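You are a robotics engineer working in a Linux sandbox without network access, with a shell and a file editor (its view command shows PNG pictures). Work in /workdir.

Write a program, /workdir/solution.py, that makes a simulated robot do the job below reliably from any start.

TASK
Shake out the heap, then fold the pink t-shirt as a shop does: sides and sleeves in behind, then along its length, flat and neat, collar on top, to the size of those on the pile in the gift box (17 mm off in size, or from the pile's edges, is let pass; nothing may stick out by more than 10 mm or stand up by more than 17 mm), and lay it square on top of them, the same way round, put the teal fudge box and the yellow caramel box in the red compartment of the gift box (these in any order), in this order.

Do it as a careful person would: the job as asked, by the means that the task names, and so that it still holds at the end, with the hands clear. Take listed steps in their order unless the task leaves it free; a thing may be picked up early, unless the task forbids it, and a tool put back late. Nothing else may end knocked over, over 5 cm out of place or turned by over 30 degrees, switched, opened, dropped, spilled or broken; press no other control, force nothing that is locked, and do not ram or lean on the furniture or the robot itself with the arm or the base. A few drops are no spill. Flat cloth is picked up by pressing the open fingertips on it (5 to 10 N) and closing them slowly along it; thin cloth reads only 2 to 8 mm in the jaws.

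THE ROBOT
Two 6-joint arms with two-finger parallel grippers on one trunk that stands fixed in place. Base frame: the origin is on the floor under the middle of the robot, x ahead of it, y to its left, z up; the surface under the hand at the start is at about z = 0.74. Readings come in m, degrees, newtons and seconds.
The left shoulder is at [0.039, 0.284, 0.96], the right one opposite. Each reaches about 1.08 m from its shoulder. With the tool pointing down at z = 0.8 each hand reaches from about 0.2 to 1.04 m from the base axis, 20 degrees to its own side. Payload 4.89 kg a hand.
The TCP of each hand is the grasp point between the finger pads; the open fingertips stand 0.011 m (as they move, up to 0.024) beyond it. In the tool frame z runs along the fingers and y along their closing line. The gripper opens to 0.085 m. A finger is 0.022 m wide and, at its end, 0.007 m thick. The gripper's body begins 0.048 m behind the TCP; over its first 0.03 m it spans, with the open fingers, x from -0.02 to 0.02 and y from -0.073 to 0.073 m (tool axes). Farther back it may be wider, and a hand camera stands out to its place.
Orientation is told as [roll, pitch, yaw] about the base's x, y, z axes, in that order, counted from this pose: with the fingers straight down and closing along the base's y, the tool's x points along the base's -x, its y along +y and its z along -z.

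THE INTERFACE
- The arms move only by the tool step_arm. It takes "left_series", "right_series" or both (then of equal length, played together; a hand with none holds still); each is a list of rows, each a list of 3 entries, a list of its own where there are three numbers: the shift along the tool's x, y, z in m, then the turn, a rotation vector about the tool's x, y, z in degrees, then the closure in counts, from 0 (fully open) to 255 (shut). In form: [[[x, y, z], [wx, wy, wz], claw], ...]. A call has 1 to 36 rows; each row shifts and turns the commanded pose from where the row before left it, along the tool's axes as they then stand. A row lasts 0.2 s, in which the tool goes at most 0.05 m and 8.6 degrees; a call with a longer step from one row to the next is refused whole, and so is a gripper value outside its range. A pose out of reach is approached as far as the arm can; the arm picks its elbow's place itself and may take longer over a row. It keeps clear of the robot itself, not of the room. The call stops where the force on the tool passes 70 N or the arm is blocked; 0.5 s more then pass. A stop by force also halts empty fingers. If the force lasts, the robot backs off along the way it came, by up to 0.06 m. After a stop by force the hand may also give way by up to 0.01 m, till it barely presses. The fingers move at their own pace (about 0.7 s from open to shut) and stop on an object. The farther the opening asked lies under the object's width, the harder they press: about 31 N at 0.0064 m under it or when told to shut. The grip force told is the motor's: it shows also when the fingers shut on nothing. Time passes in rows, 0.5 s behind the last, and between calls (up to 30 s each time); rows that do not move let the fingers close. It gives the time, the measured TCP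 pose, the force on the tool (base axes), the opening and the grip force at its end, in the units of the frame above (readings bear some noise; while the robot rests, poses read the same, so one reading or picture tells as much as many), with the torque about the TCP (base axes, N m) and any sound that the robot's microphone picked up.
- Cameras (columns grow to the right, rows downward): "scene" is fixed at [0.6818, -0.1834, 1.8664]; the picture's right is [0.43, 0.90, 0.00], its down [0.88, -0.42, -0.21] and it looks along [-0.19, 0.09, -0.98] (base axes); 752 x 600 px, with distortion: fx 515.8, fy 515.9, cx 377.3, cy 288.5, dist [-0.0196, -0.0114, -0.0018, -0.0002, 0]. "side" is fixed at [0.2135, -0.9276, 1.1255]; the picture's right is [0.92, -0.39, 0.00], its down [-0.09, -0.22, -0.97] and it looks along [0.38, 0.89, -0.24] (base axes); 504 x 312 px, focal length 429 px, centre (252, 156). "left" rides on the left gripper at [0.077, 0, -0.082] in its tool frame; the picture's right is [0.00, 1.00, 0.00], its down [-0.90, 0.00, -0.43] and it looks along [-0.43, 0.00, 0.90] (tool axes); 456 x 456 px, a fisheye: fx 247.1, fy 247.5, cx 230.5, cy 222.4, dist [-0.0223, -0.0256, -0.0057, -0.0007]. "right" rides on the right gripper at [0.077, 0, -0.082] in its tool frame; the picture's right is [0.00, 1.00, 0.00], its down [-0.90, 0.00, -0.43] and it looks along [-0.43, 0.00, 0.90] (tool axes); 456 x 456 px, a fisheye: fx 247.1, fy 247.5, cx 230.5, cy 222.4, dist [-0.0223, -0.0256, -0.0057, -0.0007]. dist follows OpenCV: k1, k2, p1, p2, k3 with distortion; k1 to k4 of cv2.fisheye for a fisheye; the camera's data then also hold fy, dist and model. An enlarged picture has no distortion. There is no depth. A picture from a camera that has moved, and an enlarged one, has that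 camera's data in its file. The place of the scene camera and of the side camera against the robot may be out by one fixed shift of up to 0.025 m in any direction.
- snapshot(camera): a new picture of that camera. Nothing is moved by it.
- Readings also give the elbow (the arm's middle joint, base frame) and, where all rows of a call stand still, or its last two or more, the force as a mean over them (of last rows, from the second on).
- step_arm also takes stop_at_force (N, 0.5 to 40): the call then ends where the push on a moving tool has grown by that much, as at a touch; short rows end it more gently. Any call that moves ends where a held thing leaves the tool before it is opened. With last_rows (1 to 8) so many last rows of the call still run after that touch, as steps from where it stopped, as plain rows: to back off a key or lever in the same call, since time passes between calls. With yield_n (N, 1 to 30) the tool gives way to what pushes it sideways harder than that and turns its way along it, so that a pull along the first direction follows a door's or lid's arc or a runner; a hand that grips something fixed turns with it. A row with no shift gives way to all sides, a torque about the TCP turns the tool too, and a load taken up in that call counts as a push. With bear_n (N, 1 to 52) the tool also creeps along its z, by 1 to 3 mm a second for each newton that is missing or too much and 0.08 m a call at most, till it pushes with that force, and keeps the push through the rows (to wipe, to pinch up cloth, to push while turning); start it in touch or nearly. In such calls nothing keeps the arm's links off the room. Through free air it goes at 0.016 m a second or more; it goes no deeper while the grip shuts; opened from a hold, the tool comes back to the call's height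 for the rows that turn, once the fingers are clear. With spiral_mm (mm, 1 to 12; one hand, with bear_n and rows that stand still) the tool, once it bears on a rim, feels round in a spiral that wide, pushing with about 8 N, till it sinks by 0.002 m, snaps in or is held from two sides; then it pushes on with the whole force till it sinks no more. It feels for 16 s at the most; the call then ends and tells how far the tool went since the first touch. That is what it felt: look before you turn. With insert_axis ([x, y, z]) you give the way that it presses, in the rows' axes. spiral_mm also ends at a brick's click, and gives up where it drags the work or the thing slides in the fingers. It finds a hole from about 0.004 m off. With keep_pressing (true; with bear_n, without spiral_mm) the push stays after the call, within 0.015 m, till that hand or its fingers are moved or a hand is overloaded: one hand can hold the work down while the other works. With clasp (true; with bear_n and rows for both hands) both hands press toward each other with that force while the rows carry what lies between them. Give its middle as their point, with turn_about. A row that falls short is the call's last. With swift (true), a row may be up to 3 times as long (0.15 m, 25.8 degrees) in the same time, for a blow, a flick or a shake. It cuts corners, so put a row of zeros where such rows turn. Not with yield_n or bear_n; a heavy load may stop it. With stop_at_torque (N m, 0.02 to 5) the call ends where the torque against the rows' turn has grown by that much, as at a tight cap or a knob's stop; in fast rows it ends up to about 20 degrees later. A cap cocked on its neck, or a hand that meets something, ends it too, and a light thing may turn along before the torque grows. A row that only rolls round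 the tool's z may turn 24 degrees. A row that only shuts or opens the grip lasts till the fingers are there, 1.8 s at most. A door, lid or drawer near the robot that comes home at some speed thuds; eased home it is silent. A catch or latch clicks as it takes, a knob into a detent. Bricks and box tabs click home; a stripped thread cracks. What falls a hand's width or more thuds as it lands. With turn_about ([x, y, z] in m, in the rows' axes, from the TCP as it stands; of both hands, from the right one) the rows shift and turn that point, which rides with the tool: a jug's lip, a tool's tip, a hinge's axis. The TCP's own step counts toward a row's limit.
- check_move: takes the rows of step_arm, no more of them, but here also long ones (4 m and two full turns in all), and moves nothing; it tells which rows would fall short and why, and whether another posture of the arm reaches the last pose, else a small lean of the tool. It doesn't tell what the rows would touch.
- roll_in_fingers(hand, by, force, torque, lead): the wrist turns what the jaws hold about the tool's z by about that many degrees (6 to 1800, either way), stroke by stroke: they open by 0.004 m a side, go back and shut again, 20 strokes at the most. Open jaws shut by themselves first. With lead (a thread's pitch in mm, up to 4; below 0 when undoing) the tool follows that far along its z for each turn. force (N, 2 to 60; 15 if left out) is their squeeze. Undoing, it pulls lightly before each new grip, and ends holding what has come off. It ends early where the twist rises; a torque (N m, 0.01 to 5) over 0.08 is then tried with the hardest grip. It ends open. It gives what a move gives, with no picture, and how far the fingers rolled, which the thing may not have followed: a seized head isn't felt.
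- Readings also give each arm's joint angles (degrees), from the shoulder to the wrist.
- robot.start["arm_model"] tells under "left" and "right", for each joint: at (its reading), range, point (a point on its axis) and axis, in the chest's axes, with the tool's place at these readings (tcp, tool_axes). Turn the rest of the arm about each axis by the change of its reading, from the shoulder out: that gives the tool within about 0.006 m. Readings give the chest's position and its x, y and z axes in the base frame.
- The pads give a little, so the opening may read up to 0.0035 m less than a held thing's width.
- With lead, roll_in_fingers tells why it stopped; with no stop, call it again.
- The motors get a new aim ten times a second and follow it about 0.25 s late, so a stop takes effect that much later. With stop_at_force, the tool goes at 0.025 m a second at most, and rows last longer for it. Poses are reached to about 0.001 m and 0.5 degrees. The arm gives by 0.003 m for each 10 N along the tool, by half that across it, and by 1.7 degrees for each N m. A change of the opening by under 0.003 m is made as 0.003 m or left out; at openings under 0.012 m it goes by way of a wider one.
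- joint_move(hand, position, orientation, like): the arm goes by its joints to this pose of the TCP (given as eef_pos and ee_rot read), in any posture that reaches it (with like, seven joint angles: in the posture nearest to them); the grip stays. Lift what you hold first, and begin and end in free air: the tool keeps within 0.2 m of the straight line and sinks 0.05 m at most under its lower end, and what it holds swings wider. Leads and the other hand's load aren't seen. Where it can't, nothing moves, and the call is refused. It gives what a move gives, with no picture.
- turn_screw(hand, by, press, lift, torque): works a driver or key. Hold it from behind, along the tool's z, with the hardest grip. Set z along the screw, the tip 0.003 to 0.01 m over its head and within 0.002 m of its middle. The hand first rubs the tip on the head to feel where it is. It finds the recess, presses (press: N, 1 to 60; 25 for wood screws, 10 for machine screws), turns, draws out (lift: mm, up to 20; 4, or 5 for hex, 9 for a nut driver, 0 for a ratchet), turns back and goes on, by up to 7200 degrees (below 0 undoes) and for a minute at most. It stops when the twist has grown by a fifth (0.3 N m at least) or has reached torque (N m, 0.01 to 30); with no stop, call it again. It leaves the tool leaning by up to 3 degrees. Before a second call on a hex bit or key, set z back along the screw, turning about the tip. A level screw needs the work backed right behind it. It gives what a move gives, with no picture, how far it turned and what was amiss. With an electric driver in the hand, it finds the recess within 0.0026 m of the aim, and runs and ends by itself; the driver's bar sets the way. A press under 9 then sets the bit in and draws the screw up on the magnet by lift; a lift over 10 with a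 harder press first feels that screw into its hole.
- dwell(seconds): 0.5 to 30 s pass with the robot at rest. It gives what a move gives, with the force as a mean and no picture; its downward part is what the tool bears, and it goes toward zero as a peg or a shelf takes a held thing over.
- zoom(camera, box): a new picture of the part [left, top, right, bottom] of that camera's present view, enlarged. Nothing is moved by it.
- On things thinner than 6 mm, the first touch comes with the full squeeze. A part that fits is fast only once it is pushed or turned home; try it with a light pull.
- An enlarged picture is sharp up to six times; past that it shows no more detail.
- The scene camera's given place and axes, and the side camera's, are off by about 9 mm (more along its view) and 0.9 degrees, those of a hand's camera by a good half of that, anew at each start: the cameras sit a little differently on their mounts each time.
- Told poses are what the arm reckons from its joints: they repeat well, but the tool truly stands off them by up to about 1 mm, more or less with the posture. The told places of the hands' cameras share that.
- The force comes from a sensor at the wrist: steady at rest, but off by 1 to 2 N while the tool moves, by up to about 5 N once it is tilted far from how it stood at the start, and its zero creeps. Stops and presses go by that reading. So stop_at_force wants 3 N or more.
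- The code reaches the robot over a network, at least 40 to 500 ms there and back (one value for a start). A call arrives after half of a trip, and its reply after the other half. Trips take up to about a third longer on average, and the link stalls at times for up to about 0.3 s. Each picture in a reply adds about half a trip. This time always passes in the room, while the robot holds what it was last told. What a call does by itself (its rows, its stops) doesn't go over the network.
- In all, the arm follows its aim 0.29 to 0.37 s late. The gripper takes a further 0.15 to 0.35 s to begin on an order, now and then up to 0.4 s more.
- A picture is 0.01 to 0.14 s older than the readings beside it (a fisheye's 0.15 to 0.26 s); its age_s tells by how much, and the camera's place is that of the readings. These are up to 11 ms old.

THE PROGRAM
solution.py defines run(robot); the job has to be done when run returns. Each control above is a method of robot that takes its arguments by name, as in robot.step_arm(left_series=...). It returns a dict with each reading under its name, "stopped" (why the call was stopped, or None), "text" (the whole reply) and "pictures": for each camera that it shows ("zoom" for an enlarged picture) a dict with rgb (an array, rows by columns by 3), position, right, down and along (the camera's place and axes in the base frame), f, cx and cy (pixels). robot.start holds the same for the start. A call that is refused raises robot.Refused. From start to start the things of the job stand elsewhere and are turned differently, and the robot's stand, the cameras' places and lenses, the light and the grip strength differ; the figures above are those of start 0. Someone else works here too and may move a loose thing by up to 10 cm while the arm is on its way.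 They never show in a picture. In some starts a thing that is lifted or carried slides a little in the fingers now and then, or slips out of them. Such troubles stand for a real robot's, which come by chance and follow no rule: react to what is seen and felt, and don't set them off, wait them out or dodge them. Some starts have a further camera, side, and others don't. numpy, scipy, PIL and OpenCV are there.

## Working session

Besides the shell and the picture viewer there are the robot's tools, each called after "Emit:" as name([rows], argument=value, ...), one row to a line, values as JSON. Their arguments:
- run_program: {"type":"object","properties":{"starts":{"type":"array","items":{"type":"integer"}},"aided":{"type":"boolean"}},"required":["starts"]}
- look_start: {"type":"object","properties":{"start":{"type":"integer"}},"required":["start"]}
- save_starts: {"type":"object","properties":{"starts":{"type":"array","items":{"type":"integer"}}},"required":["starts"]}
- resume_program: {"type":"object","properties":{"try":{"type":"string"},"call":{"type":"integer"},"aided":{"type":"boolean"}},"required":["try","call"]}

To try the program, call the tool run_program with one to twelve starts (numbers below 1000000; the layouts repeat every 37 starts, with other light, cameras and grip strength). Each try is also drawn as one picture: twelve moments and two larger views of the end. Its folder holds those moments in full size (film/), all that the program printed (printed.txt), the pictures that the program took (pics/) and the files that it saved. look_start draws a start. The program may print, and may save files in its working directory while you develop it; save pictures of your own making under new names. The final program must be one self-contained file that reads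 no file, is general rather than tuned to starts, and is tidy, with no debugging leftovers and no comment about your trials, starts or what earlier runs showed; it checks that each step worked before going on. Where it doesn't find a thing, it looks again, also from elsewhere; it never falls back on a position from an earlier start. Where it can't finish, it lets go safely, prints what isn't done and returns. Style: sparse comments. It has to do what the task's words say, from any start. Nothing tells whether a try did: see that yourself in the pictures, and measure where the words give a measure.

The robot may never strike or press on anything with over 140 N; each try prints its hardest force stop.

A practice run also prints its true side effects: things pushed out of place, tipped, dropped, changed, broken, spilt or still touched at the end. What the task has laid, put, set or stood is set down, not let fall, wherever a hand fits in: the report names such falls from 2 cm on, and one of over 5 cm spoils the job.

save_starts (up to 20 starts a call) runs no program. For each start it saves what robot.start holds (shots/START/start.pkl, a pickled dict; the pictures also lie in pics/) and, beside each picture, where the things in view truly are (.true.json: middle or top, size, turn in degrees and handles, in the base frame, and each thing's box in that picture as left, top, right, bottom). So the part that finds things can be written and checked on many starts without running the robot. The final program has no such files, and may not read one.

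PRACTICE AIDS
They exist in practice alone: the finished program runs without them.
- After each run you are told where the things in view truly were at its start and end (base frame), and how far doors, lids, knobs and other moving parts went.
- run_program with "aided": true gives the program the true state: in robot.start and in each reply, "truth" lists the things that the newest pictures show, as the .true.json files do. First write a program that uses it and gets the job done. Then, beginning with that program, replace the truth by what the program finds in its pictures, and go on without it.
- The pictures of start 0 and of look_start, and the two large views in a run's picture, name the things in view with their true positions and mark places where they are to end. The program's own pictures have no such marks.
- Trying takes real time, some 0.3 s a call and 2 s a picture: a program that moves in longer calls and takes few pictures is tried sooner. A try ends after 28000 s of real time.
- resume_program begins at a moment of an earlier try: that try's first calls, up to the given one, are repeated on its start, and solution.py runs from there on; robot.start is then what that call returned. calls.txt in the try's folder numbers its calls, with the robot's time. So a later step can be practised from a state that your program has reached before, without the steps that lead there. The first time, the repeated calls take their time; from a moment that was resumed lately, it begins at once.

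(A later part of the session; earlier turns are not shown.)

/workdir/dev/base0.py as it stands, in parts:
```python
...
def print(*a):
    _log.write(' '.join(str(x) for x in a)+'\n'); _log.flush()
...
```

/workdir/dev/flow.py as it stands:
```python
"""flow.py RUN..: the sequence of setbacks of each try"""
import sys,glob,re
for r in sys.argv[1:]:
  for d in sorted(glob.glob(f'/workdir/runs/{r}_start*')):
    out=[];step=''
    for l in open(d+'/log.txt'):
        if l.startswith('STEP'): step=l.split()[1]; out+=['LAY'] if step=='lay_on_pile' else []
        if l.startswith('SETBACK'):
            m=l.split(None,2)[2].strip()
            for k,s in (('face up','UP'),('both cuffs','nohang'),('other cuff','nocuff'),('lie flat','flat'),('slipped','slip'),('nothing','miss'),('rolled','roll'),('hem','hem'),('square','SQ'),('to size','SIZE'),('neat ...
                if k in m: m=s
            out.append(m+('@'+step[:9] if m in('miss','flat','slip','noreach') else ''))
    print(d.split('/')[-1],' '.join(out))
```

Emit:
run_program(starts=[111,112,113,114,115,117,120,122,123,124,128,130], aided=true)

```text
start 111: the program ran to its end; ended at 220 s after 101 calls; force stops 0; side effects: none; picture: runs/035_start111/film.png
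truly, at the start (base frame, m): pink t-shirt middle [0.827, -0.43, 0.772], its own corners (two of the hem, then the upper outer ends) [[0.842, -0.508, 0.741], [0.825, -0.437, 0.741], [0.919, -0.368, 0.741], [0.758, -0.495, 0.741]], the middle of its top edge [0.839, -0.344, 0.745], 21% lying open; teal fudge box middle [0.43, 0.329, 0.76], turned -94.0 degrees; red compartment of the gift box top [0.505, 0.264, 0.752], turned -94.0 degrees; yellow caramel box middle [0.409, 0.198, 0.76], turned -90.0 degrees; folded white t-shirt middle [0.668, 0.252, 0.783], turned -93.0 degrees; folded red t-shirt middle [0.674, 0.249, 0.762], turned -94.0 degrees; brown gift box middle [0.641, 0.255, 0.762], turned -94.0 degrees; present board middle [0.608, 0.257, 0.744], turned -94.0 degrees
truly, at the end (base frame, m): pink t-shirt middle [0.657, 0.251, 0.806], its own corners (two of the hem, then the upper outer ends) [[0.763, 0.302, 0.798], [0.744, 0.184, 0.799], [0.685, 0.294, 0.803], [0.687, 0.207, 0.811]], the middle of its top edge [0.773, 0.242, 0.795], 27% lying open; teal fudge box middle [0.43, 0.329, 0.76], turned -94.0 degrees; red compartment of the gift box top [0.505, 0.264, 0.752], turned -94.0 degrees; yellow caramel box middle [0.409, 0.198, 0.76], turned -90.0 degrees; present board middle [0.608, 0.257, 0.744], turned -94.0 degrees; folded white t-shirt middle [0.667, 0.252, 0.783], turned -93.0 degrees; brown gift box middle [0.641, 0.255, 0.762], turned -94.0 degrees

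start 112: the program ran to its end; ended at 293 s after 141 calls; force stops 0; side effects: none; picture: runs/035_start112/film.png
truly, at the start (base frame, m): pink t-shirt middle [0.726, -0.335, 0.772], its own corners (two of the hem, then the upper outer ends) [[0.715, -0.414, 0.741], [0.722, -0.341, 0.741], [0.833, -0.307, 0.741], [0.64, -0.373, 0.741]], the middle of its top edge [0.766, -0.258, 0.745], 21% lying open; teal fudge box middle [0.318, 0.33, 0.76], turned -87.0 degrees; red compartment of the gift box top [0.399, 0.274, 0.752], turned -87.0 degrees; yellow caramel box middle [0.324, 0.21, 0.76], turned -87.0 degrees; folded white t-shirt middle [0.562, 0.281, 0.783], turned -87.0 degrees; folded red t-shirt middle [0.571, 0.285, 0.762], turned -87.0 degrees; brown gift box middle [0.535, 0.281, 0.762], turned -87.0 degrees; present board middle [0.503, 0.279, 0.744], turned -87.0 degrees
truly, at the end (base frame, m): pink t-shirt middle [0.555, -0.039, 0.768], its own corners (two of the hem, then the upper outer ends) [[0.541, -0.091, 0.742], [0.496, -0.178, 0.747], [0.639, -0.066, 0.748], [0.604, -0.026, 0.741]], the middle of its top edge [0.596, 0.089, 0.761], 21% lying open; teal fudge box middle [0.318, 0.33, 0.76], turned -87.0 degrees; red compartment of the gift box top [0.399, 0.274, 0.752], turned -87.0 degrees; yellow caramel box middle [0.324, 0.21, 0.76], turned -87.0 degrees; folded white t-shirt middle [0.562, 0.282, 0.783], turned -86.0 degrees; folded red t-shirt middle [0.571, 0.285, 0.762], turned -87.0 degrees; brown gift box middle [0.535, 0.282, 0.762], turned -87.0 degrees; present board middle [0.503, 0.28, 0.744], turned -87.0 degrees
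Shaking the shirt out again: it isn't folded neatly.

start 113: the program ran to its end; ended at 201 s after 95 calls; force stops 0; side effects: none; picture: runs/035_start113/film.png
truly, at the start (base frame, m): pink t-shirt middle [0.613, -0.433, 0.772], its own corners (two of the hem, then the upper outer ends) [[0.562, -0.493, 0.741], [0.606, -0.435, 0.741], [0.719, -0.466, 0.741], [0.52, -0.419, 0.741]], the middle of its top edge [0.688, -0.388, 0.745], 21% lying open; teal fudge box middle [0.905, 0.309, 0.76], turned -132.0 degrees; red compartment of the gift box top [0.923, 0.212, 0.752], turned -132.0 degrees; yellow caramel box middle [0.825, 0.22, 0.76], turned -132.0 degrees
truly, at the end (base frame, m): pink t-shirt middle [1.029, 0.11, 0.809], its own corners (two of the hem, then the upper outer ends) [[1.079, 0.164, 0.795], [1.058, 0.014, 0.797], [1.016, 0.091, 0.805], [1.029, 0.06, 0.822]], the middle of its top edge [1.108, 0.038, 0.795], 25% lying open; teal fudge box middle [0.905, 0.309, 0.76], turned -132.0 degrees; red compartment of the gift box top [0.923, 0.212, 0.752], turned -132.0 degrees; yellow caramel box middle [0.825, 0.22, 0.76], turned -132.0 degrees

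start 114: the program ran to its end; ended at 194 s after 94 calls; force stops 0; side effects: none; picture: runs/035_start114/film.png
truly, at the start (base frame, m): pink t-shirt middle [0.744, -0.4, 0.772], its own corners (two of the hem, then the upper outer ends) [[0.751, -0.479, 0.741], [0.74, -0.407, 0.741], [0.841, -0.348, 0.741], [0.668, -0.458, 0.741]], the middle of its top edge [0.764, -0.316, 0.745], 20% lying open; teal fudge box middle [0.373, 0.288, 0.76], turned -81.0 degrees; red compartment of the gift box top [0.46, 0.241, 0.752], turned -81.0 degrees; yellow caramel box middle [0.392, 0.169, 0.76], turned -81.0 degrees; folded white t-shirt middle [0.621, 0.266, 0.783], turned -80.0 degrees; folded red t-shirt middle [0.629, 0.273, 0.762], turned -81.0 degrees; brown gift box middle [0.594, 0.263, 0.762], turned -81.0 degrees; present board middle [0.562, 0.258, 0.744], turned -81.0 degrees
truly, at the end (base frame, m): pink t-shirt middle [0.602, 0.269, 0.805], its own corners (two of the hem, then the upper outer ends) [[0.676, 0.324, 0.795], [0.732, 0.219, 0.801], [0.594, 0.328, 0.802], [0.64, 0.214, 0.809]], the middle of its top edge [0.717, 0.285, 0.795], 27% lying open; teal fudge box middle [0.373, 0.288, 0.76], turned -81.0 degrees; red compartment of the gift box top [0.46, 0.241, 0.752], turned -81.0 degrees; yellow caramel box middle [0.392, 0.169, 0.76], turned -81.0 degrees; folded white t-shirt middle [0.621, 0.266, 0.783], turned -80.0 degrees; brown gift box middle [0.594, 0.263, 0.762], turned -81.0 degrees; present board middle [0.562, 0.258, 0.744], turned -81.0 degrees; folded red t-shirt middle [0.629, 0.273, 0.762], turned -81.0 degrees

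start 115: the program ran to its end; ended at 221 s after 94 calls; force stops 0; side effects: none; picture: runs/035_start115/film.png
truly, at the start (base frame, m): pink t-shirt middle [0.765, -0.458, 0.772], its own corners (two of the hem, then the upper outer ends) [[0.77, -0.537, 0.741], [0.761, -0.465, 0.741], [0.863, -0.407, 0.741], [0.688, -0.514, 0.741]], the middle of its top edge [0.786, -0.374, 0.745], 21% lying open; teal fudge box middle [0.378, 0.185, 0.76], turned -92.0 degrees; red compartment of the gift box top [0.454, 0.121, 0.752], turned -92.0 degrees; yellow caramel box middle [0.366, 0.088, 0.76], turned 36.0 degrees; folded white t-shirt middle [0.617, 0.113, 0.783], turned -92.0 degrees; folded red t-shirt middle [0.623, 0.111, 0.762], turned -93.0 degrees; brown gift box middle [0.59, 0.115, 0.762], turned -92.0 degrees; present board middle [0.557, 0.117, 0.744], turned -92.0 degrees
truly, at the end (base frame, m): pink t-shirt middle [0.609, 0.112, 0.805], its own corners (two of the hem, then the upper outer ends) [[0.734, 0.17, 0.796], [0.713, 0.038, 0.8], [0.634, 0.125, 0.799], [0.658, 0.075, 0.806]], the middle of its top edge [0.715, 0.094, 0.795], 26% lying open; teal fudge box middle [0.378, 0.185, 0.76], turned -92.0 degrees; red compartment of the gift box top [0.454, 0.121, 0.752], turned -92.0 degrees; yellow caramel box middle [0.366, 0.088, 0.76], turned 36.0 degrees

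start 117: the program ran to its end; ended at 202 s after 94 calls; force stops 0; side effects: none; picture: runs/035_start117/film.png
truly, at the start (base frame, m): pink t-shirt middle [0.787, -0.467, 0.772], its own corners (two of the hem, then the upper outer ends) [[0.776, -0.546, 0.741], [0.782, -0.473, 0.741], [0.893, -0.437, 0.741], [0.701, -0.506, 0.741]], the middle of its top edge [0.825, -0.389, 0.745], 20% lying open; teal fudge box middle [0.423, 0.257, 0.76], turned -87.0 degrees; red compartment of the gift box top [0.505, 0.201, 0.752], turned -87.0 degrees; yellow caramel box middle [0.429, 0.137, 0.76], turned -87.0 degrees; folded white t-shirt middle [0.668, 0.208, 0.783], turned -87.0 degrees; brown gift box middle [0.64, 0.208, 0.762], turned -87.0 degrees; present board middle [0.608, 0.206, 0.744], turned -87.0 degrees; folded red t-shirt middle [0.676, 0.211, 0.762], turned -87.0 degrees
truly, at the end (base frame, m): pink t-shirt middle [0.652, 0.21, 0.807], its own corners (two of the hem, then the upper outer ends) [[0.752, 0.256, 0.795], [0.774, 0.159, 0.8], [0.648, 0.265, 0.81], [0.666, 0.176, 0.816]], the middle of its top edge [0.757, 0.22, 0.796], 25% lying open; teal fudge box middle [0.423, 0.257, 0.76], turned -87.0 degrees; red compartment of the gift box top [0.505, 0.201, 0.752], turned -87.0 degrees; yellow caramel box middle [0.429, 0.137, 0.76], turned -87.0 degrees

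start 120: the program ran to its end; ended at 324 s after 129 calls; force stops 0; side effects: none; picture: runs/035_start120/film.png
truly, at the start (base frame, m): pink t-shirt middle [0.735, -0.347, 0.772], its own corners (two of the hem, then the upper outer ends) [[0.708, -0.422, 0.741], [0.729, -0.352, 0.741], [0.845, -0.339, 0.741], [0.642, -0.368, 0.741]], the middle of its top edge [0.788, -0.278, 0.745], 21% lying open; teal fudge box middle [0.382, 0.319, 0.76], turned -93.0 degrees; red compartment of the gift box top [0.457, 0.255, 0.752], turned -93.0 degrees; yellow caramel box middle [0.364, 0.178, 0.76], turned 16.0 degrees; folded white t-shirt middle [0.62, 0.245, 0.783], turned -93.0 degrees; folded red t-shirt middle [0.626, 0.243, 0.762], turned -93.0 degrees; brown gift box middle [0.593, 0.247, 0.762], turned -93.0 degrees; present board middle [0.561, 0.249, 0.744], turned -93.0 degrees
truly, at the end (base frame, m): pink t-shirt middle [0.444, -0.175, 0.756], its own corners (two of the hem, then the upper outer ends) [[0.45, -0.013, 0.749], [0.402, 0.005, 0.752], [0.488, -0.192, 0.744], [0.505, -0.2, 0.752]], the middle of its top edge [0.433, -0.35, 0.742], 29% lying open; teal fudge box middle [0.382, 0.319, 0.76], turned -93.0 degrees; red compartment of the gift box top [0.457, 0.254, 0.752], turned -93.0 degrees; yellow caramel box middle [0.364, 0.178, 0.76], turned 16.0 degrees; folded white t-shirt middle [0.62, 0.245, 0.783], turned -93.0 degrees; folded red t-shirt middle [0.626, 0.242, 0.762], turned -93.0 degrees; brown gift box middle [0.593, 0.247, 0.762], turned -93.0 degrees; present board middle [0.561, 0.249, 0.744], turned -93.0 degrees
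Shaking the shirt out again: it doesn't lie square on the pile.
Shaking the shirt out again: it doesn't hang by both cuffs.

start 122: the program ran to its end; ended at 364 s after 155 calls; force stops 0; side effects: none; picture: runs/035_start122/film.png
truly, at the start (base frame, m): pink t-shirt middle [0.659, -0.303, 0.772], its own corners (two of the hem, then the upper outer ends) [[0.642, -0.38, 0.741], [0.654, -0.308, 0.741], [0.767, -0.282, 0.741], [0.57, -0.334, 0.741]], the middle of its top edge [0.704, -0.228, 0.745], 21% lying open; teal fudge box middle [0.317, 0.307, 0.76], turned -86.0 degrees; red compartment of the gift box top [0.399, 0.253, 0.752], turned -86.0 degrees; yellow caramel box middle [0.325, 0.188, 0.76], turned -86.0 degrees; folded white t-shirt middle [0.562, 0.262, 0.783], turned -86.0 degrees; folded red t-shirt middle [0.57, 0.266, 0.762], turned -87.0 degrees; brown gift box middle [0.535, 0.262, 0.762], turned -86.0 degrees; present board middle [0.502, 0.26, 0.744], turned -86.0 degrees
truly, at the end (base frame, m): pink t-shirt middle [0.458, -0.169, 0.755], its own corners (two of the hem, then the upper outer ends) [[0.562, -0.033, 0.742], [0.432, -0.002, 0.742], [0.588, -0.206, 0.753], [0.46, -0.166, 0.782]], the middle of its top edge [0.417, -0.371, 0.742], 37% lying open; teal fudge box middle [0.317, 0.307, 0.76], turned -86.0 degrees; red compartment of the gift box top [0.399, 0.253, 0.752], turned -86.0 degrees; yellow caramel box middle [0.325, 0.188, 0.76], turned -86.0 degrees; folded white t-shirt middle [0.562, 0.263, 0.783], turned -86.0 degrees; folded red t-shirt middle [0.57, 0.266, 0.762], turned -87.0 degrees; brown gift box middle [0.535, 0.262, 0.762], turned -86.0 degrees; present board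 middle [0.502, 0.26, 0.744], turned -86.0 degrees
Shaking the shirt out again: it doesn't lie square on the pile.
Shaking the shirt out again: it doesn't hang by both cuffs.

start 123: the program ran to its end; ended at 302 s after 125 calls; force stops 0; side effects: none; picture: runs/035_start123/film.png
truly, at the start (base frame, m): pink t-shirt middle [0.575, -0.413, 0.772], its own corners (two of the hem, then the upper outer ends) [[0.555, -0.49, 0.741], [0.57, -0.418, 0.741], [0.684, -0.397, 0.741], [0.485, -0.441, 0.741]], the middle of its top edge [0.623, -0.341, 0.745], 21% lying open; teal fudge box middle [0.27, 0.239, 0.76], turned -88.0 degrees; red compartment of the gift box top [0.351, 0.181, 0.752], turned -88.0 degrees; yellow caramel box middle [0.264, 0.135, 0.76], turned 62.0 degrees; folded white t-shirt middle [0.514, 0.185, 0.783], turned -88.0 degrees; folded red t-shirt middle [0.522, 0.186, 0.762], turned -89.0 degrees; brown gift box middle [0.487, 0.185, 0.762], turned -88.0 degrees; present board middle [0.454, 0.184, 0.744], turned -88.0 degrees
truly, at the end (base frame, m): pink t-shirt middle [0.499, 0.188, 0.807], its own corners (two of the hem, then the upper outer ends) [[0.591, 0.257, 0.795], [0.554, 0.128, 0.795], [0.507, 0.14, 0.819], [0.516, 0.203, 0.801]], the middle of its top edge [0.62, 0.193, 0.795], 27% lying open; teal fudge box middle [0.27, 0.239, 0.76], turned -88.0 degrees; red compartment of the gift box top [0.351, 0.181, 0.752], turned -88.0 degrees; yellow caramel box middle [0.264, 0.135, 0.76], turned 62.0 degrees; red checked napkin middle [0.643, 0.613, 0.76], its own corners [[0.538, 0.637, 0.741], [0.593, 0.562, 0.741], [0.604, 0.534, 0.741], [0.754, 0.683, 0.741]], 26% lying open; folded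 white t-shirt middle [0.514, 0.185, 0.783], turned -88.0 degrees

start 124: the program ran to its end; ended at 197 s after 94 calls; force stops 0; side effects: none; picture: runs/035_start124/film.png
truly, at the start (base frame, m): pink t-shirt middle [0.648, -0.369, 0.772], its own corners (two of the hem, then the upper outer ends) [[0.657, -0.448, 0.741], [0.644, -0.376, 0.741], [0.743, -0.314, 0.741], [0.574, -0.429, 0.741]], the middle of its top edge [0.665, -0.284, 0.745], 20% lying open; teal fudge box middle [0.289, 0.261, 0.76], turned 96.0 degrees; red compartment of the gift box top [0.359, 0.208, 0.752], turned -99.0 degrees; yellow caramel box middle [0.267, 0.14, 0.76], turned -80.0 degrees; folded white t-shirt middle [0.52, 0.182, 0.783], turned -98.0 degrees; folded red t-shirt middle [0.526, 0.175, 0.762], turned -99.0 degrees; brown gift box middle [0.494, 0.187, 0.762], turned -99.0 degrees; present board middle [0.462, 0.192, 0.744], turned -99.0 degrees
truly, at the end (base frame, m): pink t-shirt middle [0.501, 0.182, 0.808], its own corners (two of the hem, then the upper outer ends) [[0.606, 0.217, 0.798], [0.593, 0.117, 0.802], [0.5, 0.16, 0.814], [0.521, 0.156, 0.819]], the middle of its top edge [0.614, 0.151, 0.795], 25% lying open; teal fudge box middle [0.289, 0.261, 0.76], turned 96.0 degrees; red compartment of the gift box top [0.359, 0.208, 0.752], turned -99.0 degrees; yellow caramel box middle [0.267, 0.14, 0.76], turned -80.0 degrees; red checked napkin middle [0.643, 0.663, 0.76], its own corners [[0.538, 0.687, 0.741], [0.593, 0.612, 0.741], [0.604, 0.584, 0.741], [0.754, 0.733, 0.741]], 26% lying open; folded white t-shirt middle [0.52, 0.182, 0.783], turned -98.0 degrees

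start 128: the program ran to its end; ended at 205 s after 94 calls; force stops 0; side effects: none; picture: runs/035_start128/film.png
truly, at the start (base frame, m): pink t-shirt middle [0.871, -0.382, 0.772], its own corners (two of the hem, then the upper outer ends) [[0.892, -0.459, 0.741], [0.869, -0.389, 0.741], [0.958, -0.314, 0.741], [0.807, -0.451, 0.741]], the middle of its top edge [0.877, -0.295, 0.745], 21% lying open; teal fudge box middle [0.472, 0.328, 0.76], turned -93.0 degrees; red compartment of the gift box top [0.548, 0.264, 0.752], turned -93.0 degrees; yellow caramel box middle [0.467, 0.208, 0.76], turned -93.0 degrees; folded white t-shirt middle [0.711, 0.255, 0.783], turned -92.0 degrees; brown gift box middle [0.684, 0.258, 0.762], turned -93.0 degrees; present board middle [0.651, 0.259, 0.744], turned -93.0 degrees; folded red t-shirt middle [0.717, 0.253, 0.762], turned -93.0 degrees
truly, at the end (base frame, m): pink t-shirt middle [0.694, 0.256, 0.806], its own corners (two of the hem, then the upper outer ends) [[0.812, 0.311, 0.802], [0.805, 0.234, 0.798], [0.71, 0.318, 0.803], [0.713, 0.183, 0.809]], the middle of its top edge [0.8, 0.247, 0.8], 24% lying open; teal fudge box middle [0.472, 0.328, 0.76], turned -93.0 degrees; red compartment of the gift box top [0.548, 0.264, 0.752], turned -93.0 degrees; yellow caramel box middle [0.467, 0.208, 0.76], turned -93.0 degrees

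start 130: the program ran to its end; ended at 283 s after 129 calls; force stops 0; side effects: none; picture: runs/035_start130/film.png
truly, at the start (base frame, m): pink t-shirt middle [0.718, -0.335, 0.772], its own corners (two of the hem, then the upper outer ends) [[0.749, -0.408, 0.741], [0.717, -0.343, 0.741], [0.794, -0.256, 0.741], [0.664, -0.413, 0.741]], the middle of its top edge [0.711, -0.249, 0.745], 21% lying open; teal fudge box middle [0.331, 0.388, 0.76], turned -96.0 degrees; red compartment of the gift box top [0.403, 0.321, 0.752], turned -96.0 degrees; yellow caramel box middle [0.318, 0.269, 0.76], turned -96.0 degrees; folded white t-shirt middle [0.565, 0.303, 0.783], turned -95.0 degrees; folded red t-shirt middle [0.57, 0.298, 0.762], turned -96.0 degrees; brown gift box middle [0.538, 0.307, 0.762], turned -96.0 degrees; present board middle [0.505, 0.31, 0.744], turned -96.0 degrees
truly, at the end (base frame, m): pink t-shirt middle [0.483, -0.144, 0.751], its own corners (two of the hem, then the upper outer ends) [[0.628, 0.01, 0.742], [0.447, 0.086, 0.742], [0.552, -0.165, 0.749], [0.584, -0.257, 0.743]], the middle of its top edge [0.408, -0.337, 0.745], 51% lying open; teal fudge box middle [0.331, 0.388, 0.76], turned -96.0 degrees; red compartment of the gift box top [0.402, 0.32, 0.752], turned -96.0 degrees; yellow caramel box middle [0.318, 0.269, 0.76], turned -96.0 degrees; folded white t-shirt middle [0.564, 0.302, 0.783], turned -96.0 degrees; folded red t-shirt middle [0.57, 0.298, 0.762], turned -96.0 degrees; brown gift box middle [0.538, 0.306, 0.762], turned -96.0 degrees; present board middle [0.505, 0.31, 0.744], turned -96.0 degrees
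Shaking the shirt out again: it doesn't lie square on the pile.
Shaking the shirt out again: it doesn't hang by both cuffs.
```

```bash
cd /workdir && python3 dev/bund.py 035 && for d in runs/035_start*; do echo $d; grep -E "^(RESULT  |EDGES|BUNDLE|AXIS|SETB)" $d/log.txt | sed -E 's/\([0-9., -]*\) //' | cut -c1-170; done
```

```text
runs/035_start111
SETBACK Missed the fingers closed on nothing
BUNDLE yaw 0.9 size 0.2152 x 0.1764 out 0.0055 vs pile [-0.1278 -0.4156] 4.7
AXIS yaw -0.2 size 0.2153 x 0.1760 turned -1.1 shift 0.0014
EDGES [-2.  1.  1.  3.]
RESULT  top 0.827 corners [[-97, -79], [95, -93], [104, 74], [-104, 78]] z [20, 7, 2, 12] hem [[93, 55], [80, -64]] neck [106.  -4.]
BUNDLE yaw -4.0 size 0.2293 x 0.1930 out 0.0052 vs pile [-0.0017 -0.0008] -0.2
runs/035_start112
BUNDLE yaw 3.2 size 0.2050 x 0.1628 out 0.0034 vs pile [-0.1174 -0.4105] -0.7
AXIS yaw -4.8 size 0.2052 x 0.1775 turned -8.0 shift 0.0085
EDGES [ -5. -11.  -5.  -3.]
RESULT  top 0.826 corners [[-85, 78], [-96, -79], [102, -76], [126, 66]] z [15, 8, 12, -1] hem [[126, 66], [104, -40]] neck [105.  16.]
BUNDLE yaw -29.6 size 0.2446 x 0.2101 out 0.0209 vs pile [-0.0002 -0.0154] -33.5
SETBACK Setback it isn't folded neatly
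SETBACK Missed it lay in the gift box
runs/035_start113
BUNDLE yaw -0.4 size 0.2019 x 0.1740 out 0.0039 vs pile [-0.1171 -0.4987] 41.9
AXIS yaw -5.4 size 0.2049 x 0.1782 turned -5.0 shift 0.0058
EDGES [-12.   2.   2.  -1.]
RESULT  top 0.836 corners [[-97, 78], [-107, -85], [85, -87], [91, 74]] z [11, 5, 6, 5] hem [[-14, 69], [69, -58]] neck [91. -7.]
BUNDLE yaw -42.1 size 0.2200 x 0.1918 out 0.0061 vs pile [-0.0074  0.001 ] 0.2
runs/035_start114
BUNDLE yaw 2.3 size 0.2065 x 0.1762 out 0.0062 vs pile [-0.2063 -0.3922] -7.2
AXIS yaw 4.7 size 0.2114 x 0.1787 turned 2.3 shift -0.0029
EDGES [-4. 10.  7. -6.]
RESULT  top 0.825 corners [[-114, 87], [-106, -81], [92, -85], [90, 82]] z [13, 11, 8, 4] hem [[64, 48], [101, -66]] neck [98.  2.]
BUNDLE yaw 11.4 size 0.2315 x 0.1893 out 0.0070 vs pile [-0.0076  0.0057] 1.8
runs/035_start115
BUNDLE yaw -0.3 size 0.1964 x 0.1682 out 0.0027 vs pile [-0.1148 -0.3972] 2.1
AXIS yaw 0.0 size 0.1960 x 0.1680 turned 0.3 shift -0.0004
EDGES [-4. -2. -0.  2.]
RESULT  top 0.826 corners [[-108, -79], [106, -70], [101, 94], [-98, 81]] z [14, 14, 6, 9] hem [[115, 61], [99, -72]] neck [ 99. -16.]
BUNDLE yaw -3.9 size 0.2219 x 0.1902 out 0.0081 vs pile [-0.0013  0.0001] -1.5
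runs/035_start117
BUNDLE yaw 2.3 size 0.2043 x 0.1755 out 0.0024 vs pile [-0.1843 -0.4075] -0.3
AXIS yaw 2.6 size 0.2047 x 0.1758 turned 0.3 shift -0.0008
EDGES [-7.  4. -3. -7.]
RESULT  top 0.825 corners [[-110, 81], [-100, -82], [102, -66], [87, 77]] z [12, 16, 8, 7] hem [[87, 43], [104, -55]] neck [91.  7.]
BUNDLE yaw 4.4 size 0.2251 x 0.1779 out 0.0022 vs pile [-0.0059  0.0017] 1.8
runs/035_start120
BUNDLE yaw 7.8 size 0.2114 x 0.1729 out 0.0042 vs pile [-0.1259 -0.4059] 10.9
AXIS yaw 4.3 size 0.2087 x 0.1731 turned -3.5 shift 0.0031
EDGES [-24.  16.  -7.  -3.]
RESULT  top 0.828 corners [[-117, -83], [73, -85], [77, 75], [-114, 79]] z [16, 13, 9, 5] hem [[81, 39], [76, -27]] neck [79.  3.]
BUNDLE yaw -3.1 size 0.2202 x 0.1777 out 0.0035 vs pile [-0.0203 -0.0021] 0.1
SETBACK Setback it doesn't lie square on the pile
SETBACK Missed it lay in the gift box
SETBACK Setback it doesn't hang by both cuffs
runs/035_start122
BUNDLE yaw 2.6 size 0.2069 x 0.1694 out 0.0037 vs pile [-0.1003 -0.3925] -0.9
AXIS yaw 6.6 size 0.2123 x 0.1759 turned 4.0 shift -0.0046
EDGES [-21.  12.  -2. -14.]
RESULT  top 0.844 corners [[-119, 81], [-113, -57], [85, -71], [64, 90]] z [19, 24, 3, 3] hem [[47, 35], [51, -23]] neck [84.  1.]
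BUNDLE yaw 2.1 size 0.2208 x 0.1723 out 0.0076 vs pile [-0.016  0.007] -1.5
SETBACK Setback it doesn't lie square on the pile
SETBACK Missed it lay in the gift box
SETBACK Setback it doesn't hang by both cuffs
runs/035_start123
BUNDLE yaw 3.9 size 0.2141 x 0.1801 out 0.0071 vs pile [-0.024  -0.4252] 2.7
AXIS yaw 5.6 size 0.2155 x 0.1840 turned 1.7 shift -0.0054
EDGES [ 2.  7.  5. -8.]
RESULT  top 0.83 corners [[-109, 81], [-104, -84], [109, -67], [91, 94]] z [14, 6, 2, 5] hem [[79, 69], [38, -58]] neck [106.   4.]
BUNDLE yaw 5.9 size 0.2372 x 0.1837 out 0.0045 vs pile [-0.0046  0.0065] 4.7
runs/035_start124
BUNDLE yaw 4.3 size 0.2082 x 0.1722 out 0.0071 vs pile [ 0.0228 -0.4022] 12.8
AXIS yaw 2.6 size 0.2062 x 0.1718 turned -1.7 shift 0.0021
EDGES [-11.   6. -10.   0.]
RESULT  top 0.835 corners [[-105, -81], [94, -86], [95, 62], [-113, 80]] z [11, 5, 8, 7] hem [[80, 47], [81, -54]] neck [ 97. -18.]
BUNDLE yaw -10.9 size 0.2289 x 0.1783 out 0.0035 vs pile [-0.0078 -0.0032] -2.4
runs/035_start128
BUNDLE yaw 3.0 size 0.2079 x 0.1733 out 0.0021 vs pile [-0.1526 -0.3982] 5.1
AXIS yaw 1.9 size 0.2065 x 0.1734 turned -1.1 shift 0.0000
EDGES [-12.   4.  -6.  -5.]
RESULT  top 0.827 corners [[-106, -83], [81, -81], [86, 79], [-106, 80]] z [12, 9, 8, 10] hem [[99, 59], [95, -18]] neck [89. -5.]
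BUNDLE yaw -1.5 size 0.2209 x 0.1762 out 0.0042 vs pile [-0.0077 -0.0005] 0.5
runs/035_start130
BUNDLE yaw -0.3 size 0.2129 x 0.1699 out 0.0037 vs pile [-0.0362 -0.4009] 5.6
AXIS yaw 2.0 size 0.2153 x 0.1721 turned 2.3 shift -0.0029
EDGES [-2. 13. -5. -5.]
RESULT  top 0.836 corners [[-104, -80], [105, -73], [85, 86], [-109, 80]] z [13, 7, 4, 6] hem [[49, 37], [80, -59]] neck [101.  -3.]
BUNDLE yaw -3.3 size 0.2366 x 0.1771 out 0.0024 vs pile [-0.0078  0.0002] 2.7
SETBACK Setback it doesn't lie square on the pile
SETBACK Missed it lay in the gift box
SETBACK Setback it doesn't hang by both cuffs
```

View /workdir/dev/v.jpg

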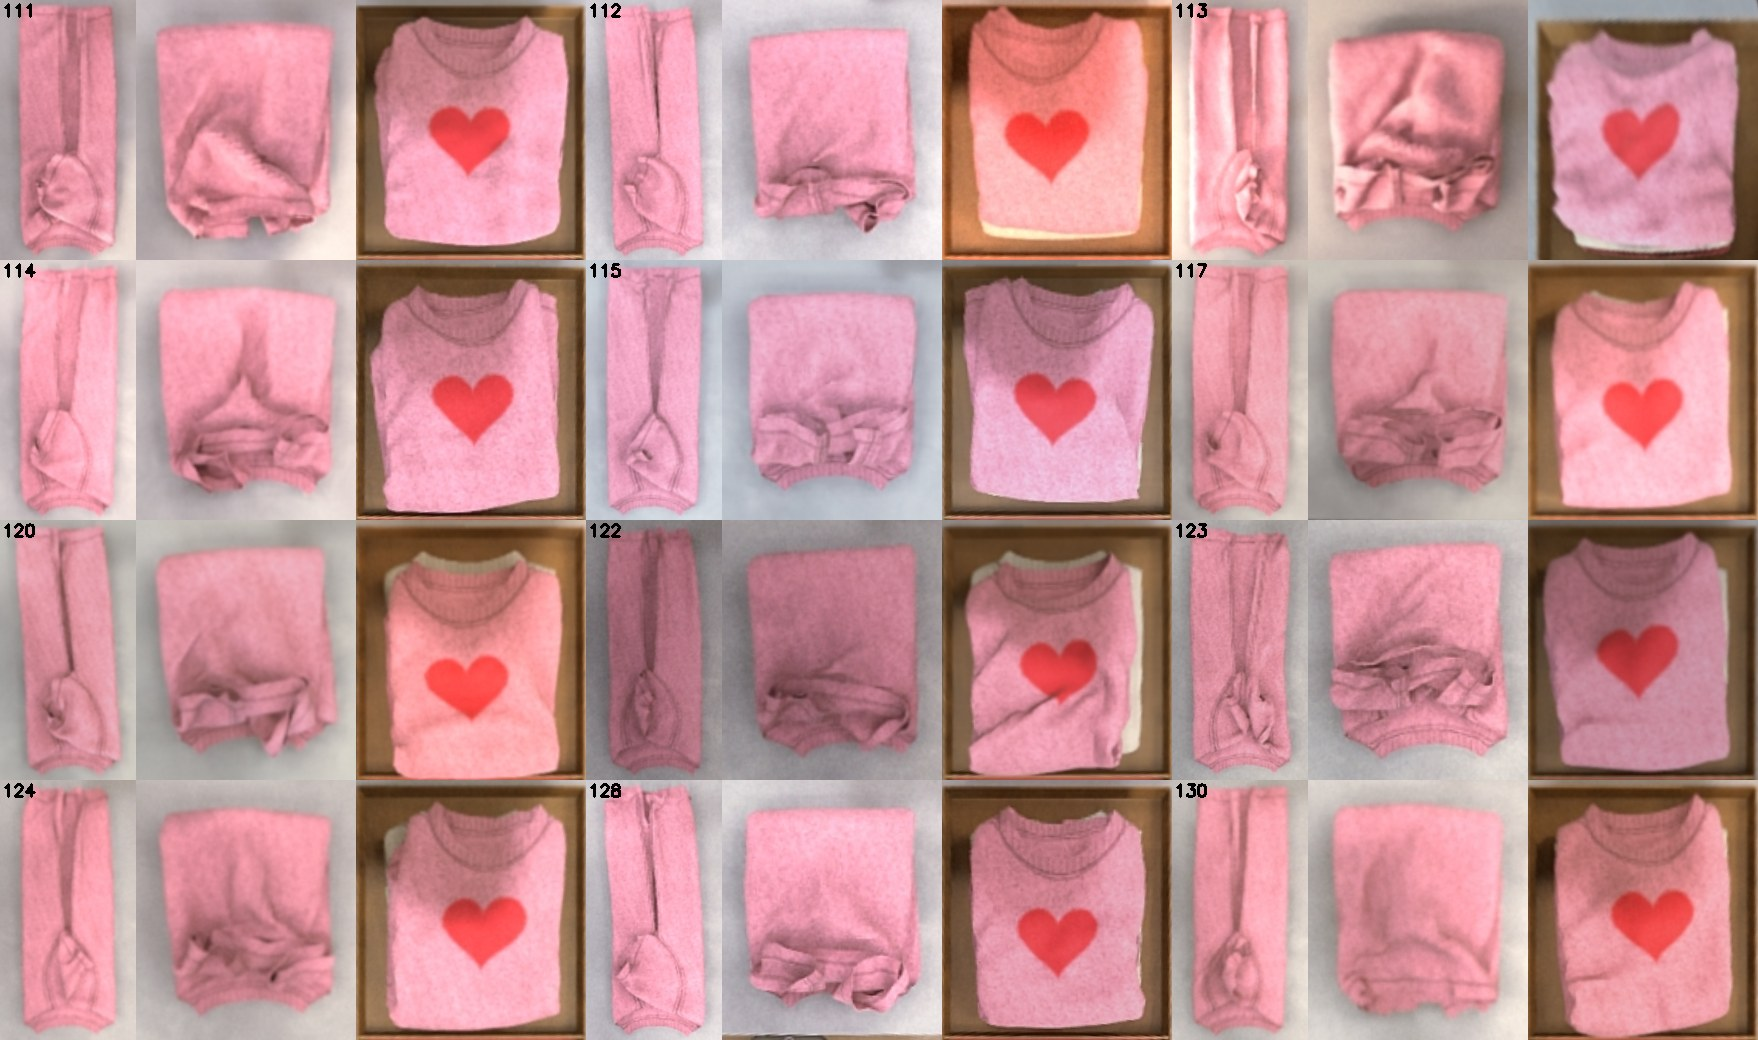

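```bash
cd /workdir && cat > dev/lay.py <<'EOF'
"""lay.py RUN..: the neck along the pile, stage by stage"""
import sys,glob,re,numpy as np
def nums(l): return [eval(x) for x in re.findall(r'\[[^\[\]]*\]',l)]
tab=[]
for r in sys.argv[1:]:
  for d in sorted(glob.glob(f'/workdir/runs/{r}_start*')):
    T=None; step=''; ev=[]; laid=None
    for l in open(d+'/log.txt'):
        if l.startswith('STEP'):
            step=l.split()[1]
            if step=='lay_on_pile': ev=[]
        if l.startswith('PILE'): m=re.findall(r'-?\d+\.\d+',l); P=np.array(m[:2],float); a=np.radians(float(m[2])); U=np.array([np.cos(a),np.sin(a)]); V=np.array([-U[1],U[0]])
        if l.startswith('AXIS'): blen=float(l.split('size')[1].split()[0])
        if l.startswith('['): cur=dict(step=step,kind='pinch' if 'bear_n' in l else 'move'); ev.append(cur)
        if l.startswith('     left'): cur['L']=np.array(nums(l)[0]); cur['lo']=float(l.split()[-2])
        if l.startswith('     right'): cur['R']=np.array(nums(l)[0]); cur['ro']=float(l.split()[-2])
        if l.startswith('    T'): T=np.array(nums(l))
        if ev and T is not None: ev[-1]['T']=T
        if l.startswith('RESULT laid'): laid=np.array(nums(l)[:4]); lz=l.split()[3]
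        if l.startswith('EDGES'): E=np.array(l.split('[')[1].split(']')[0].split(),float)
        if l.startswith('RESULT  '):
            j=max(k for k,e in enumerate(ev) if e['step']=='lay_on_pile' and e['kind']=='pinch'); es=[e for e in ev[j:] if e['step']=='lay_on_pile' and 'L' in e]
            c=np.array(nums(l)[:4]); s=''
            for e in es[2:]:
                m=(e['L']+e['R'])/2; n=e['T'][4]; s+=' |h %4.0f,%3.0f n %4.0f,%3.0f,%3.0f'%(1e3*(m[:2]-P)@U,1e3*(m[2]-.794),1e3*(n[:2]-P)@U,1e3*(n[:2]-P)@V,1e3*(n[2]-.794))
            print(d.split('start')[1],'%.0f'%(1e3*blen),'%.1f %.1f'%(1e3*es[0]['lo'],1e3*es[0]['ro']),s,'| fold',np.sort(laid[:,0])[:2],np.sort(c[:,0])[:2],E[:2],lz)
EOF
python3 dev/lay.py 035; python3 dev/flow.py 035; ls runs/035_start112 runs/035_start112/pics | head -60
```

```text
111 215 6.7 7.6  |h  132,245 n  158,-12, 31 |h  -75, 39 n  100, -6,  1 |h  -75, 38 n  102, -5,  1 |h  -75,112 n  102, -5,  1 | fold [-93 -89] [-104  -97] [-2.  1.] 0.836
035_start111 miss@fold_righ LAY
035_start112 LAY NEAT it lay in the gift box
035_start113 LAY
035_start114 LAY
035_start115 LAY
035_start117 LAY
035_start120 LAY SQ it lay in the gift box nohang
035_start122 LAY SQ it lay in the gift box nohang
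035_start123 LAY
035_start124 LAY
035_start128 LAY
035_start130 LAY SQ it lay in the gift box nohang
runs/035_start112:
calls.txt
film
film.png
log.txt
pics
plan_039.png
plan_050.png
plan_052.png
plan_063.png
plan_067.png
plan_079.png
plan_087.png
plan_095.png
plan_114.png
plan_127.png
plan_130.png
printed.txt
side_127.png
solution.py
views.pkl

runs/035_start112/pics:
000_left.json
000_left.png
000_right.json
000_right.png
000_scene.json
000_scene.png
000_side.json
000_side.png
002_left.json
002_left.png
003_right.json
003_right.png
005_left.json
005_left.png
006_right.json
006_right.png
009_left.json
009_left.png
010_right.json
010_right.png
012_left.json
012_left.png
013_right.json
013_right.png
016_left.json
016_left.png
017_right.json
017_right.png
019_left.json
019_left.png
022_left.json
022_left.png
024_left.json
024_left.png
026_left.json
026_left.png
027_right.jsonTraceback (most recent call last):
  File "/workdir/dev/lay.py", line 19, in <module>
    if l.startswith('RESULT laid'): laid=np.array(nums(l)[:4]); lz=l.split()[3]
                                                  ~~~~^^^
  File "/workdir/dev/lay.py", line 3, in nums
    def nums(l): return [eval(x) for x in re.findall(r'\[[^\[\]]*\]',l)]
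                         ~~~~^^^
  File "<string>", line 1
    [106.  12.]
     ^^^^^^^^^
SyntaxError: invalid syntax. Perhaps you forgot a comma?
```

```bash
cd /workdir && sed -i "s/^def nums(l).*/def nums(l): return [[float(y) for y in re.findall(r'-?[\\\\d.]+(?:e-?\\\\d+)?',x)] for x in re.findall(r'\\\\[[^\\\\[\\\\]]*\\\\]',l)]/" dev/lay.py && sed -n 3p dev/lay.py && python3 dev/lay.py 035 034; python3 - <<'EOF'
import cv2,numpy as np,glob
ims=[]
for s in (112,120,122,130):
    d=f'/workdir/runs/035_start{s}'
    fs=sorted(glob.glob(d+'/plan_*.png'))
    print(s,[f[-7:-4] for f in fs])
EOF
```

```text
def nums(l): return [[float(y) for y in re.findall(r'-?[\d.]+(?:e-?\d+)?',x)] for x in re.findall(r'\[[^\[\]]*\]',l)]
111 215 6.7 7.6  |h  132,245 n  158,-12, 31 |h  -75, 39 n  100, -6,  1 |h  -75, 38 n  102, -5,  1 |h  -75,112 n  102, -5,  1 | fold [-93. -89.] [-104.  -97.] [-2.  1.] 0.836
112 205 3.2 5.9  |h  132,238 n  162,  1, 31 |h  -72, 40 n  104, 10,  8 |h  -72, 39 n  106, 10,  7 |h  -73,114 n  106, 10,  7 | fold [-87. -80.] [-96. -85.] [ -5. -11.] 0.835
113 205 7.5 7.2  |h   -7,259 n   38, 15, 62 |h  -78, 60 n   87, -2,  1 |h  -79, 40 n   87, -3,  2 |h  -79, 39 n   88, -4,  1 |h  -82,109 n   88, -4,  1 | fold [-101.  -87.] [-107.  -97.] [-12.   2.] 0.84
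114 211 7.7 6.7  |h  131,243 n  154, -7, 37 |h  -75, 41 n   93, -4,  2 |h  -75, 40 n   95, -3,  1 |h  -75,114 n   95, -3,  1 | fold [-106.  -93.] [-114. -106.] [-4. 10.] 0.834
115 196 6.4 6.7  |h  136,243 n  159,-14, 37 |h  -76, 40 n   97,-18,  7 |h  -76, 39 n   99,-18,  5 |h  -76,113 n   98,-18,  4 | fold [-101.  -85.] [-108.  -98.] [-4. -2.] 0.83
117 205 7.2 6.1  |h  132,245 n  145,  0, 43 |h  -76, 40 n   88,  4, 11 |h  -76, 39 n   90,  4,  9 |h  -76,113 n   90,  4,  9 | fold [-101.  -96.] [-110. -100.] [-7.  4.] 0.838
120 209 7.6 7.2  |h  133,244 n  138, -1, 43 |h  -75, 41 n   75,  3,  7 |h  -76, 40 n   76,  2,  7 |h  -76,113 n   75,  2,  6 | fold [-103.  -99.] [-117. -114.] [-24.  16.] 0.841
122 212 8.5 6.4  |h  134,241 n  148,  9, 34 |h  -75, 40 n   83,  5,  1 |h  -75, 39 n   83,  4,  1 |h  -75,112 n   83,  4,  1 | fold [-108.  -94.] [-119. -113.] [-21.  12.] 0.843
123 216 7.7 7.2  |h  135,244 n  153,  6, 27 |h  -76, 39 n  100,  2,  1 |h  -76, 38 n  102,  3,  1 |h  -76,112 n  102,  3,  1 | fold [-97. -93.] [-109. -104.] [2. 7.] 0.839
124 206 7.2 6.5  |h  136,244 n  156, -3, 33 |h  -76, 39 n   92,-16,  1 |h  -76, 39 n   93,-18,  1 |h  -76,113 n   93,-18,  1 | fold [-103.  -96.] [-113. -105.] [-11.   6.] 0.843
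128 206 7.3 7.6  |h  129,243 n  152, -9, 42 |h  -75, 40 n   87, -8, 15 |h  -75, 39 n   88, -9, 14 |h  -75,113 n   88, -9, 14 | fold [-96. -90.] [-106. -106.] [-12.   4.] 0.835
130 215 8.8 6.0  |h  136,244 n  157, -6, 29 |h  -76, 41 n   96, -4,  1 |h  -76, 39 n   96, -4,  1 |h  -77,113 n   96, -4,  1 | fold [-101.  -98.] [-109. -104.] [-2. 13.] 0.84
53 215 7.1 7.7  |h  126,242 n  131, -5, 36 |h  -82, 40 n   83, -6,  1 |h  -83, 39 n   85, -6,  1 |h  -83,113 n   85, -6,  1 | fold [-107. -106.] [-115. -114.] [-15.  13.] 0.837
54 215 7.6 3.3  |h  123,245 n  159, -5, 37 |h  -84, 39 n   91,  6,  5 |h  -84, 38 n   94,  6,  4 |h  -84,112 n   94,  6,  3 | fold [-106.  -92.] [-116.  -96.] [-3.  5.] 0.832
7 215 6.3 8.4  |h  124,245 n  157, -3, 44 |h  -84, 40 n   82, -3,  3 |h  -84, 38 n   85, -4,  2 |h  -84,112 n   85, -4,  3 | fold [-115.  -99.] [-125. -110.] [-21.  15.] 0.831
76 215 6.3 5.9  |h   -8,260 n   40, 16, 63 |h  -78, 62 n   88,  5,  1 |h  -88, 39 n   81,  4,  2 |h  -88, 39 n   83,  4,  1 |h  -92,110 n   83,  4,  1 | fold [-111. -100.] [-117. -111.] [-20.  17.] 0.84
79 215 7.6 8.5  |h  128,245 n  137,  2, 41 |h  -84, 40 n   74,  7,  1 |h  -84, 40 n   75,  6,  1 |h  -83,113 n   75,  6,  1 | fold [-110. -100.] [-121. -111.] [-22.  17.] 0.838
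80 215 5.9 7.7  |h  126,245 n  157,-10, 45 |h  -85, 39 n   79,-17, 11 |h  -84, 39 n   81,-16,  8 |h  -84,112 n   81,-16,  7 | fold [-105. -104.] [-114. -111.] [-18.  11.] 0.836
82 215 7.2 4.8  |h  121,241 n  151, -7, 35 |h  -82, 39 n   82,-10,  1 |h  -82, 39 n   86,-10,  1 |h  -82,112 n   86,-10,  1 | fold [-96. -94.] [-108. -101.] [-12.   7.] 0.841
84 215 7.9 7.3  |h   -9,257 n   29, -7, 54 |h  -79, 60 n   98, -3,  7 |h  -85, 40 n   92, -7,  9 |h  -85, 39 n   94, -6,  4 |h  -88,112 n   94, -6,  3 | fold [-108. -103.] [-114. -112.] [-9.  9.] 0.833
88 215 5.2 7.3  |h  127,244 n  148,-18, 36 |h  -84, 40 n   86,-26,  2 |h  -84, 39 n   86,-26,  2 |h  -84,113 n   86,-26,  2 | fold [-107.  -93.] [-116. -106.] [-9. 11.] 0.838
89 215 6.4 8.4  |h   -2,259 n   26,-15, 63 |h  -75, 57 n   84,  3,  1 |h  -84, 39 n   75, -1,  1 |h  -84, 39 n   78, -3,  1 |h  -84,112 n   78, -3,  1 | fold [-101.  -98.] [-112. -106.] [-22.   7.] 0.843
92 215 6.1 8.5  |h  126,244 n  152, -5, 42 |h  -84, 40 n   83,-11,  8 |h  -84, 39 n   87,-13,  6 |h  -84,113 n   87,-13,  6 | fold [-99. -92.] [-108. -106.] [-14.   5.] 0.834
112 ['039', '050', '052', '063', '067', '079', '087', '095', '114', '127', '130']
120 ['024', '035', '039', '051', '059', '067', '077', '090', '093', '106', '114', '125', '127']
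122 ['024', '035', '039', '051', '059', '067', '077', '090', '093', '106', '114', '125', '127', '138', '140', '151', '153']
130 ['024', '035', '039', '051', '059', '067', '077', '090', '093', '106', '114', '125', '127']
```

```bash
cd /workdir && for s in 120 122 130; do echo == $s; awk '/lay in the gift/{f=1} f' runs/035_start$s/log.txt | grep -E "^(STEP|CUFF|SETB|SEEN)" | cut -c1-70 | tr '\n' ';' ; echo; done; python3 - <<'EOF'
import cv2,numpy as np,glob
rows=[]
for s in (112,120,122,130):
    d=f'/workdir/runs/035_start{s}'
    fs=sorted(glob.glob(d+'/plan_*.png')); fs=fs[-2:] if s==112 else fs[9:16]
    r=[]
    for f in fs:
        im=cv2.resize(cv2.imread(f),(280,280),interpolation=cv2.INTER_AREA); cv2.putText(im,f'{s} {f[-7:-4]}',(2,16),0,0.55,(0,0,0),2); r.append(im)
    if s==112:
        for f in sorted(glob.glob(d+'/pics/12*_left.png'))[-2:]: r.append(cv2.resize(cv2.imread(f),(280,280)))
    r+=[np.zeros((280,280,3),np.uint8)]*(7-len(r)); rows.append(np.hstack(r))
cv2.imwrite('/workdir/dev/v.jpg',np.vstack(rows),[1,88])
EOF
```

```text
== 120
SETBACK Missed it lay in the gift box;STEP take_up call 104;SEEN [ 0.148 -0.101] [0.323 0.21 ] body (0.6252,-0.1346) yaw -36.1 siz;CUFF -8.7 (0.5381,-0.2311) yaw -117.0 size 0.0000 x 0.0000 1.0;STEP shake_by_one_hand call 110;STEP take_second_cuff call 114;CUFF -3.3 (0.6011,-0.0601) yaw -259.4 size 0.0000 x 0.0000 -1.0;STEP shake_by_both_hands call 117;STEP take_second_cuff call 127;CUFF -inf None 0;SETBACK Setback it doesn't hang by both cuffs;STEP put_down call 127;
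== 122
SETBACK Missed it lay in the gift box;STEP take_up call 104;SEEN [ 0.156 -0.108] [0.341 0.225] body (0.6066,-0.1593) yaw -59.1 siz;CUFF -7.4 (0.5856,0.0674) yaw 71.6 size 0.0000 x 0.0000 1.0;STEP shake_by_one_hand call 110;STEP take_second_cuff call 114;CUFF -2.5 (0.6111,-0.0326) yaw 65.2 size 0.0000 x 0.0000 1.0;STEP shake_by_both_hands call 117;STEP take_second_cuff call 127;CUFF -5.3 (0.6401,-0.0551) yaw 39.6 size 0.0000 x 0.0000 -1.0;STEP shake_by_both_hands call 130;STEP take_second_cuff call 140;CUFF -6.7 (0.6486,-0.0371) yaw -12.6 size 0.0000 x 0.0000 1.0;STEP shake_by_both_hands call 143;STEP take_second_cuff call 153;CUFF -32.1 (0.5156,0.0024) yaw 54.5 size 0.0000 x 0.0000 -1.0;SETBACK Setback it doesn't hang by both cuffs;STEP put_down call 153;
== 130
SETBACK Missed it lay in the gift box;STEP take_up call 104;SEEN [ 0.123 -0.103] [0.335 0.234] body (0.6703,-0.0710) yaw -7.9 size;CUFF -6.1 (0.6028,0.1224) yaw 73.4 size 0.0000 x 0.0000 1.0;STEP shake_by_one_hand call 110;STEP take_second_cuff call 114;CUFF -8.9 (0.6613,-0.0526) yaw 9.6 size 0.0000 x 0.0000 1.0;STEP shake_by_both_hands call 117;STEP take_second_cuff call 127;CUFF -8.8 (0.6263,-0.0120) yaw 7.7 size 0.0000 x 0.0000 -1.0;SETBACK Setback it doesn't hang by both cuffs;STEP put_down call 127;
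```

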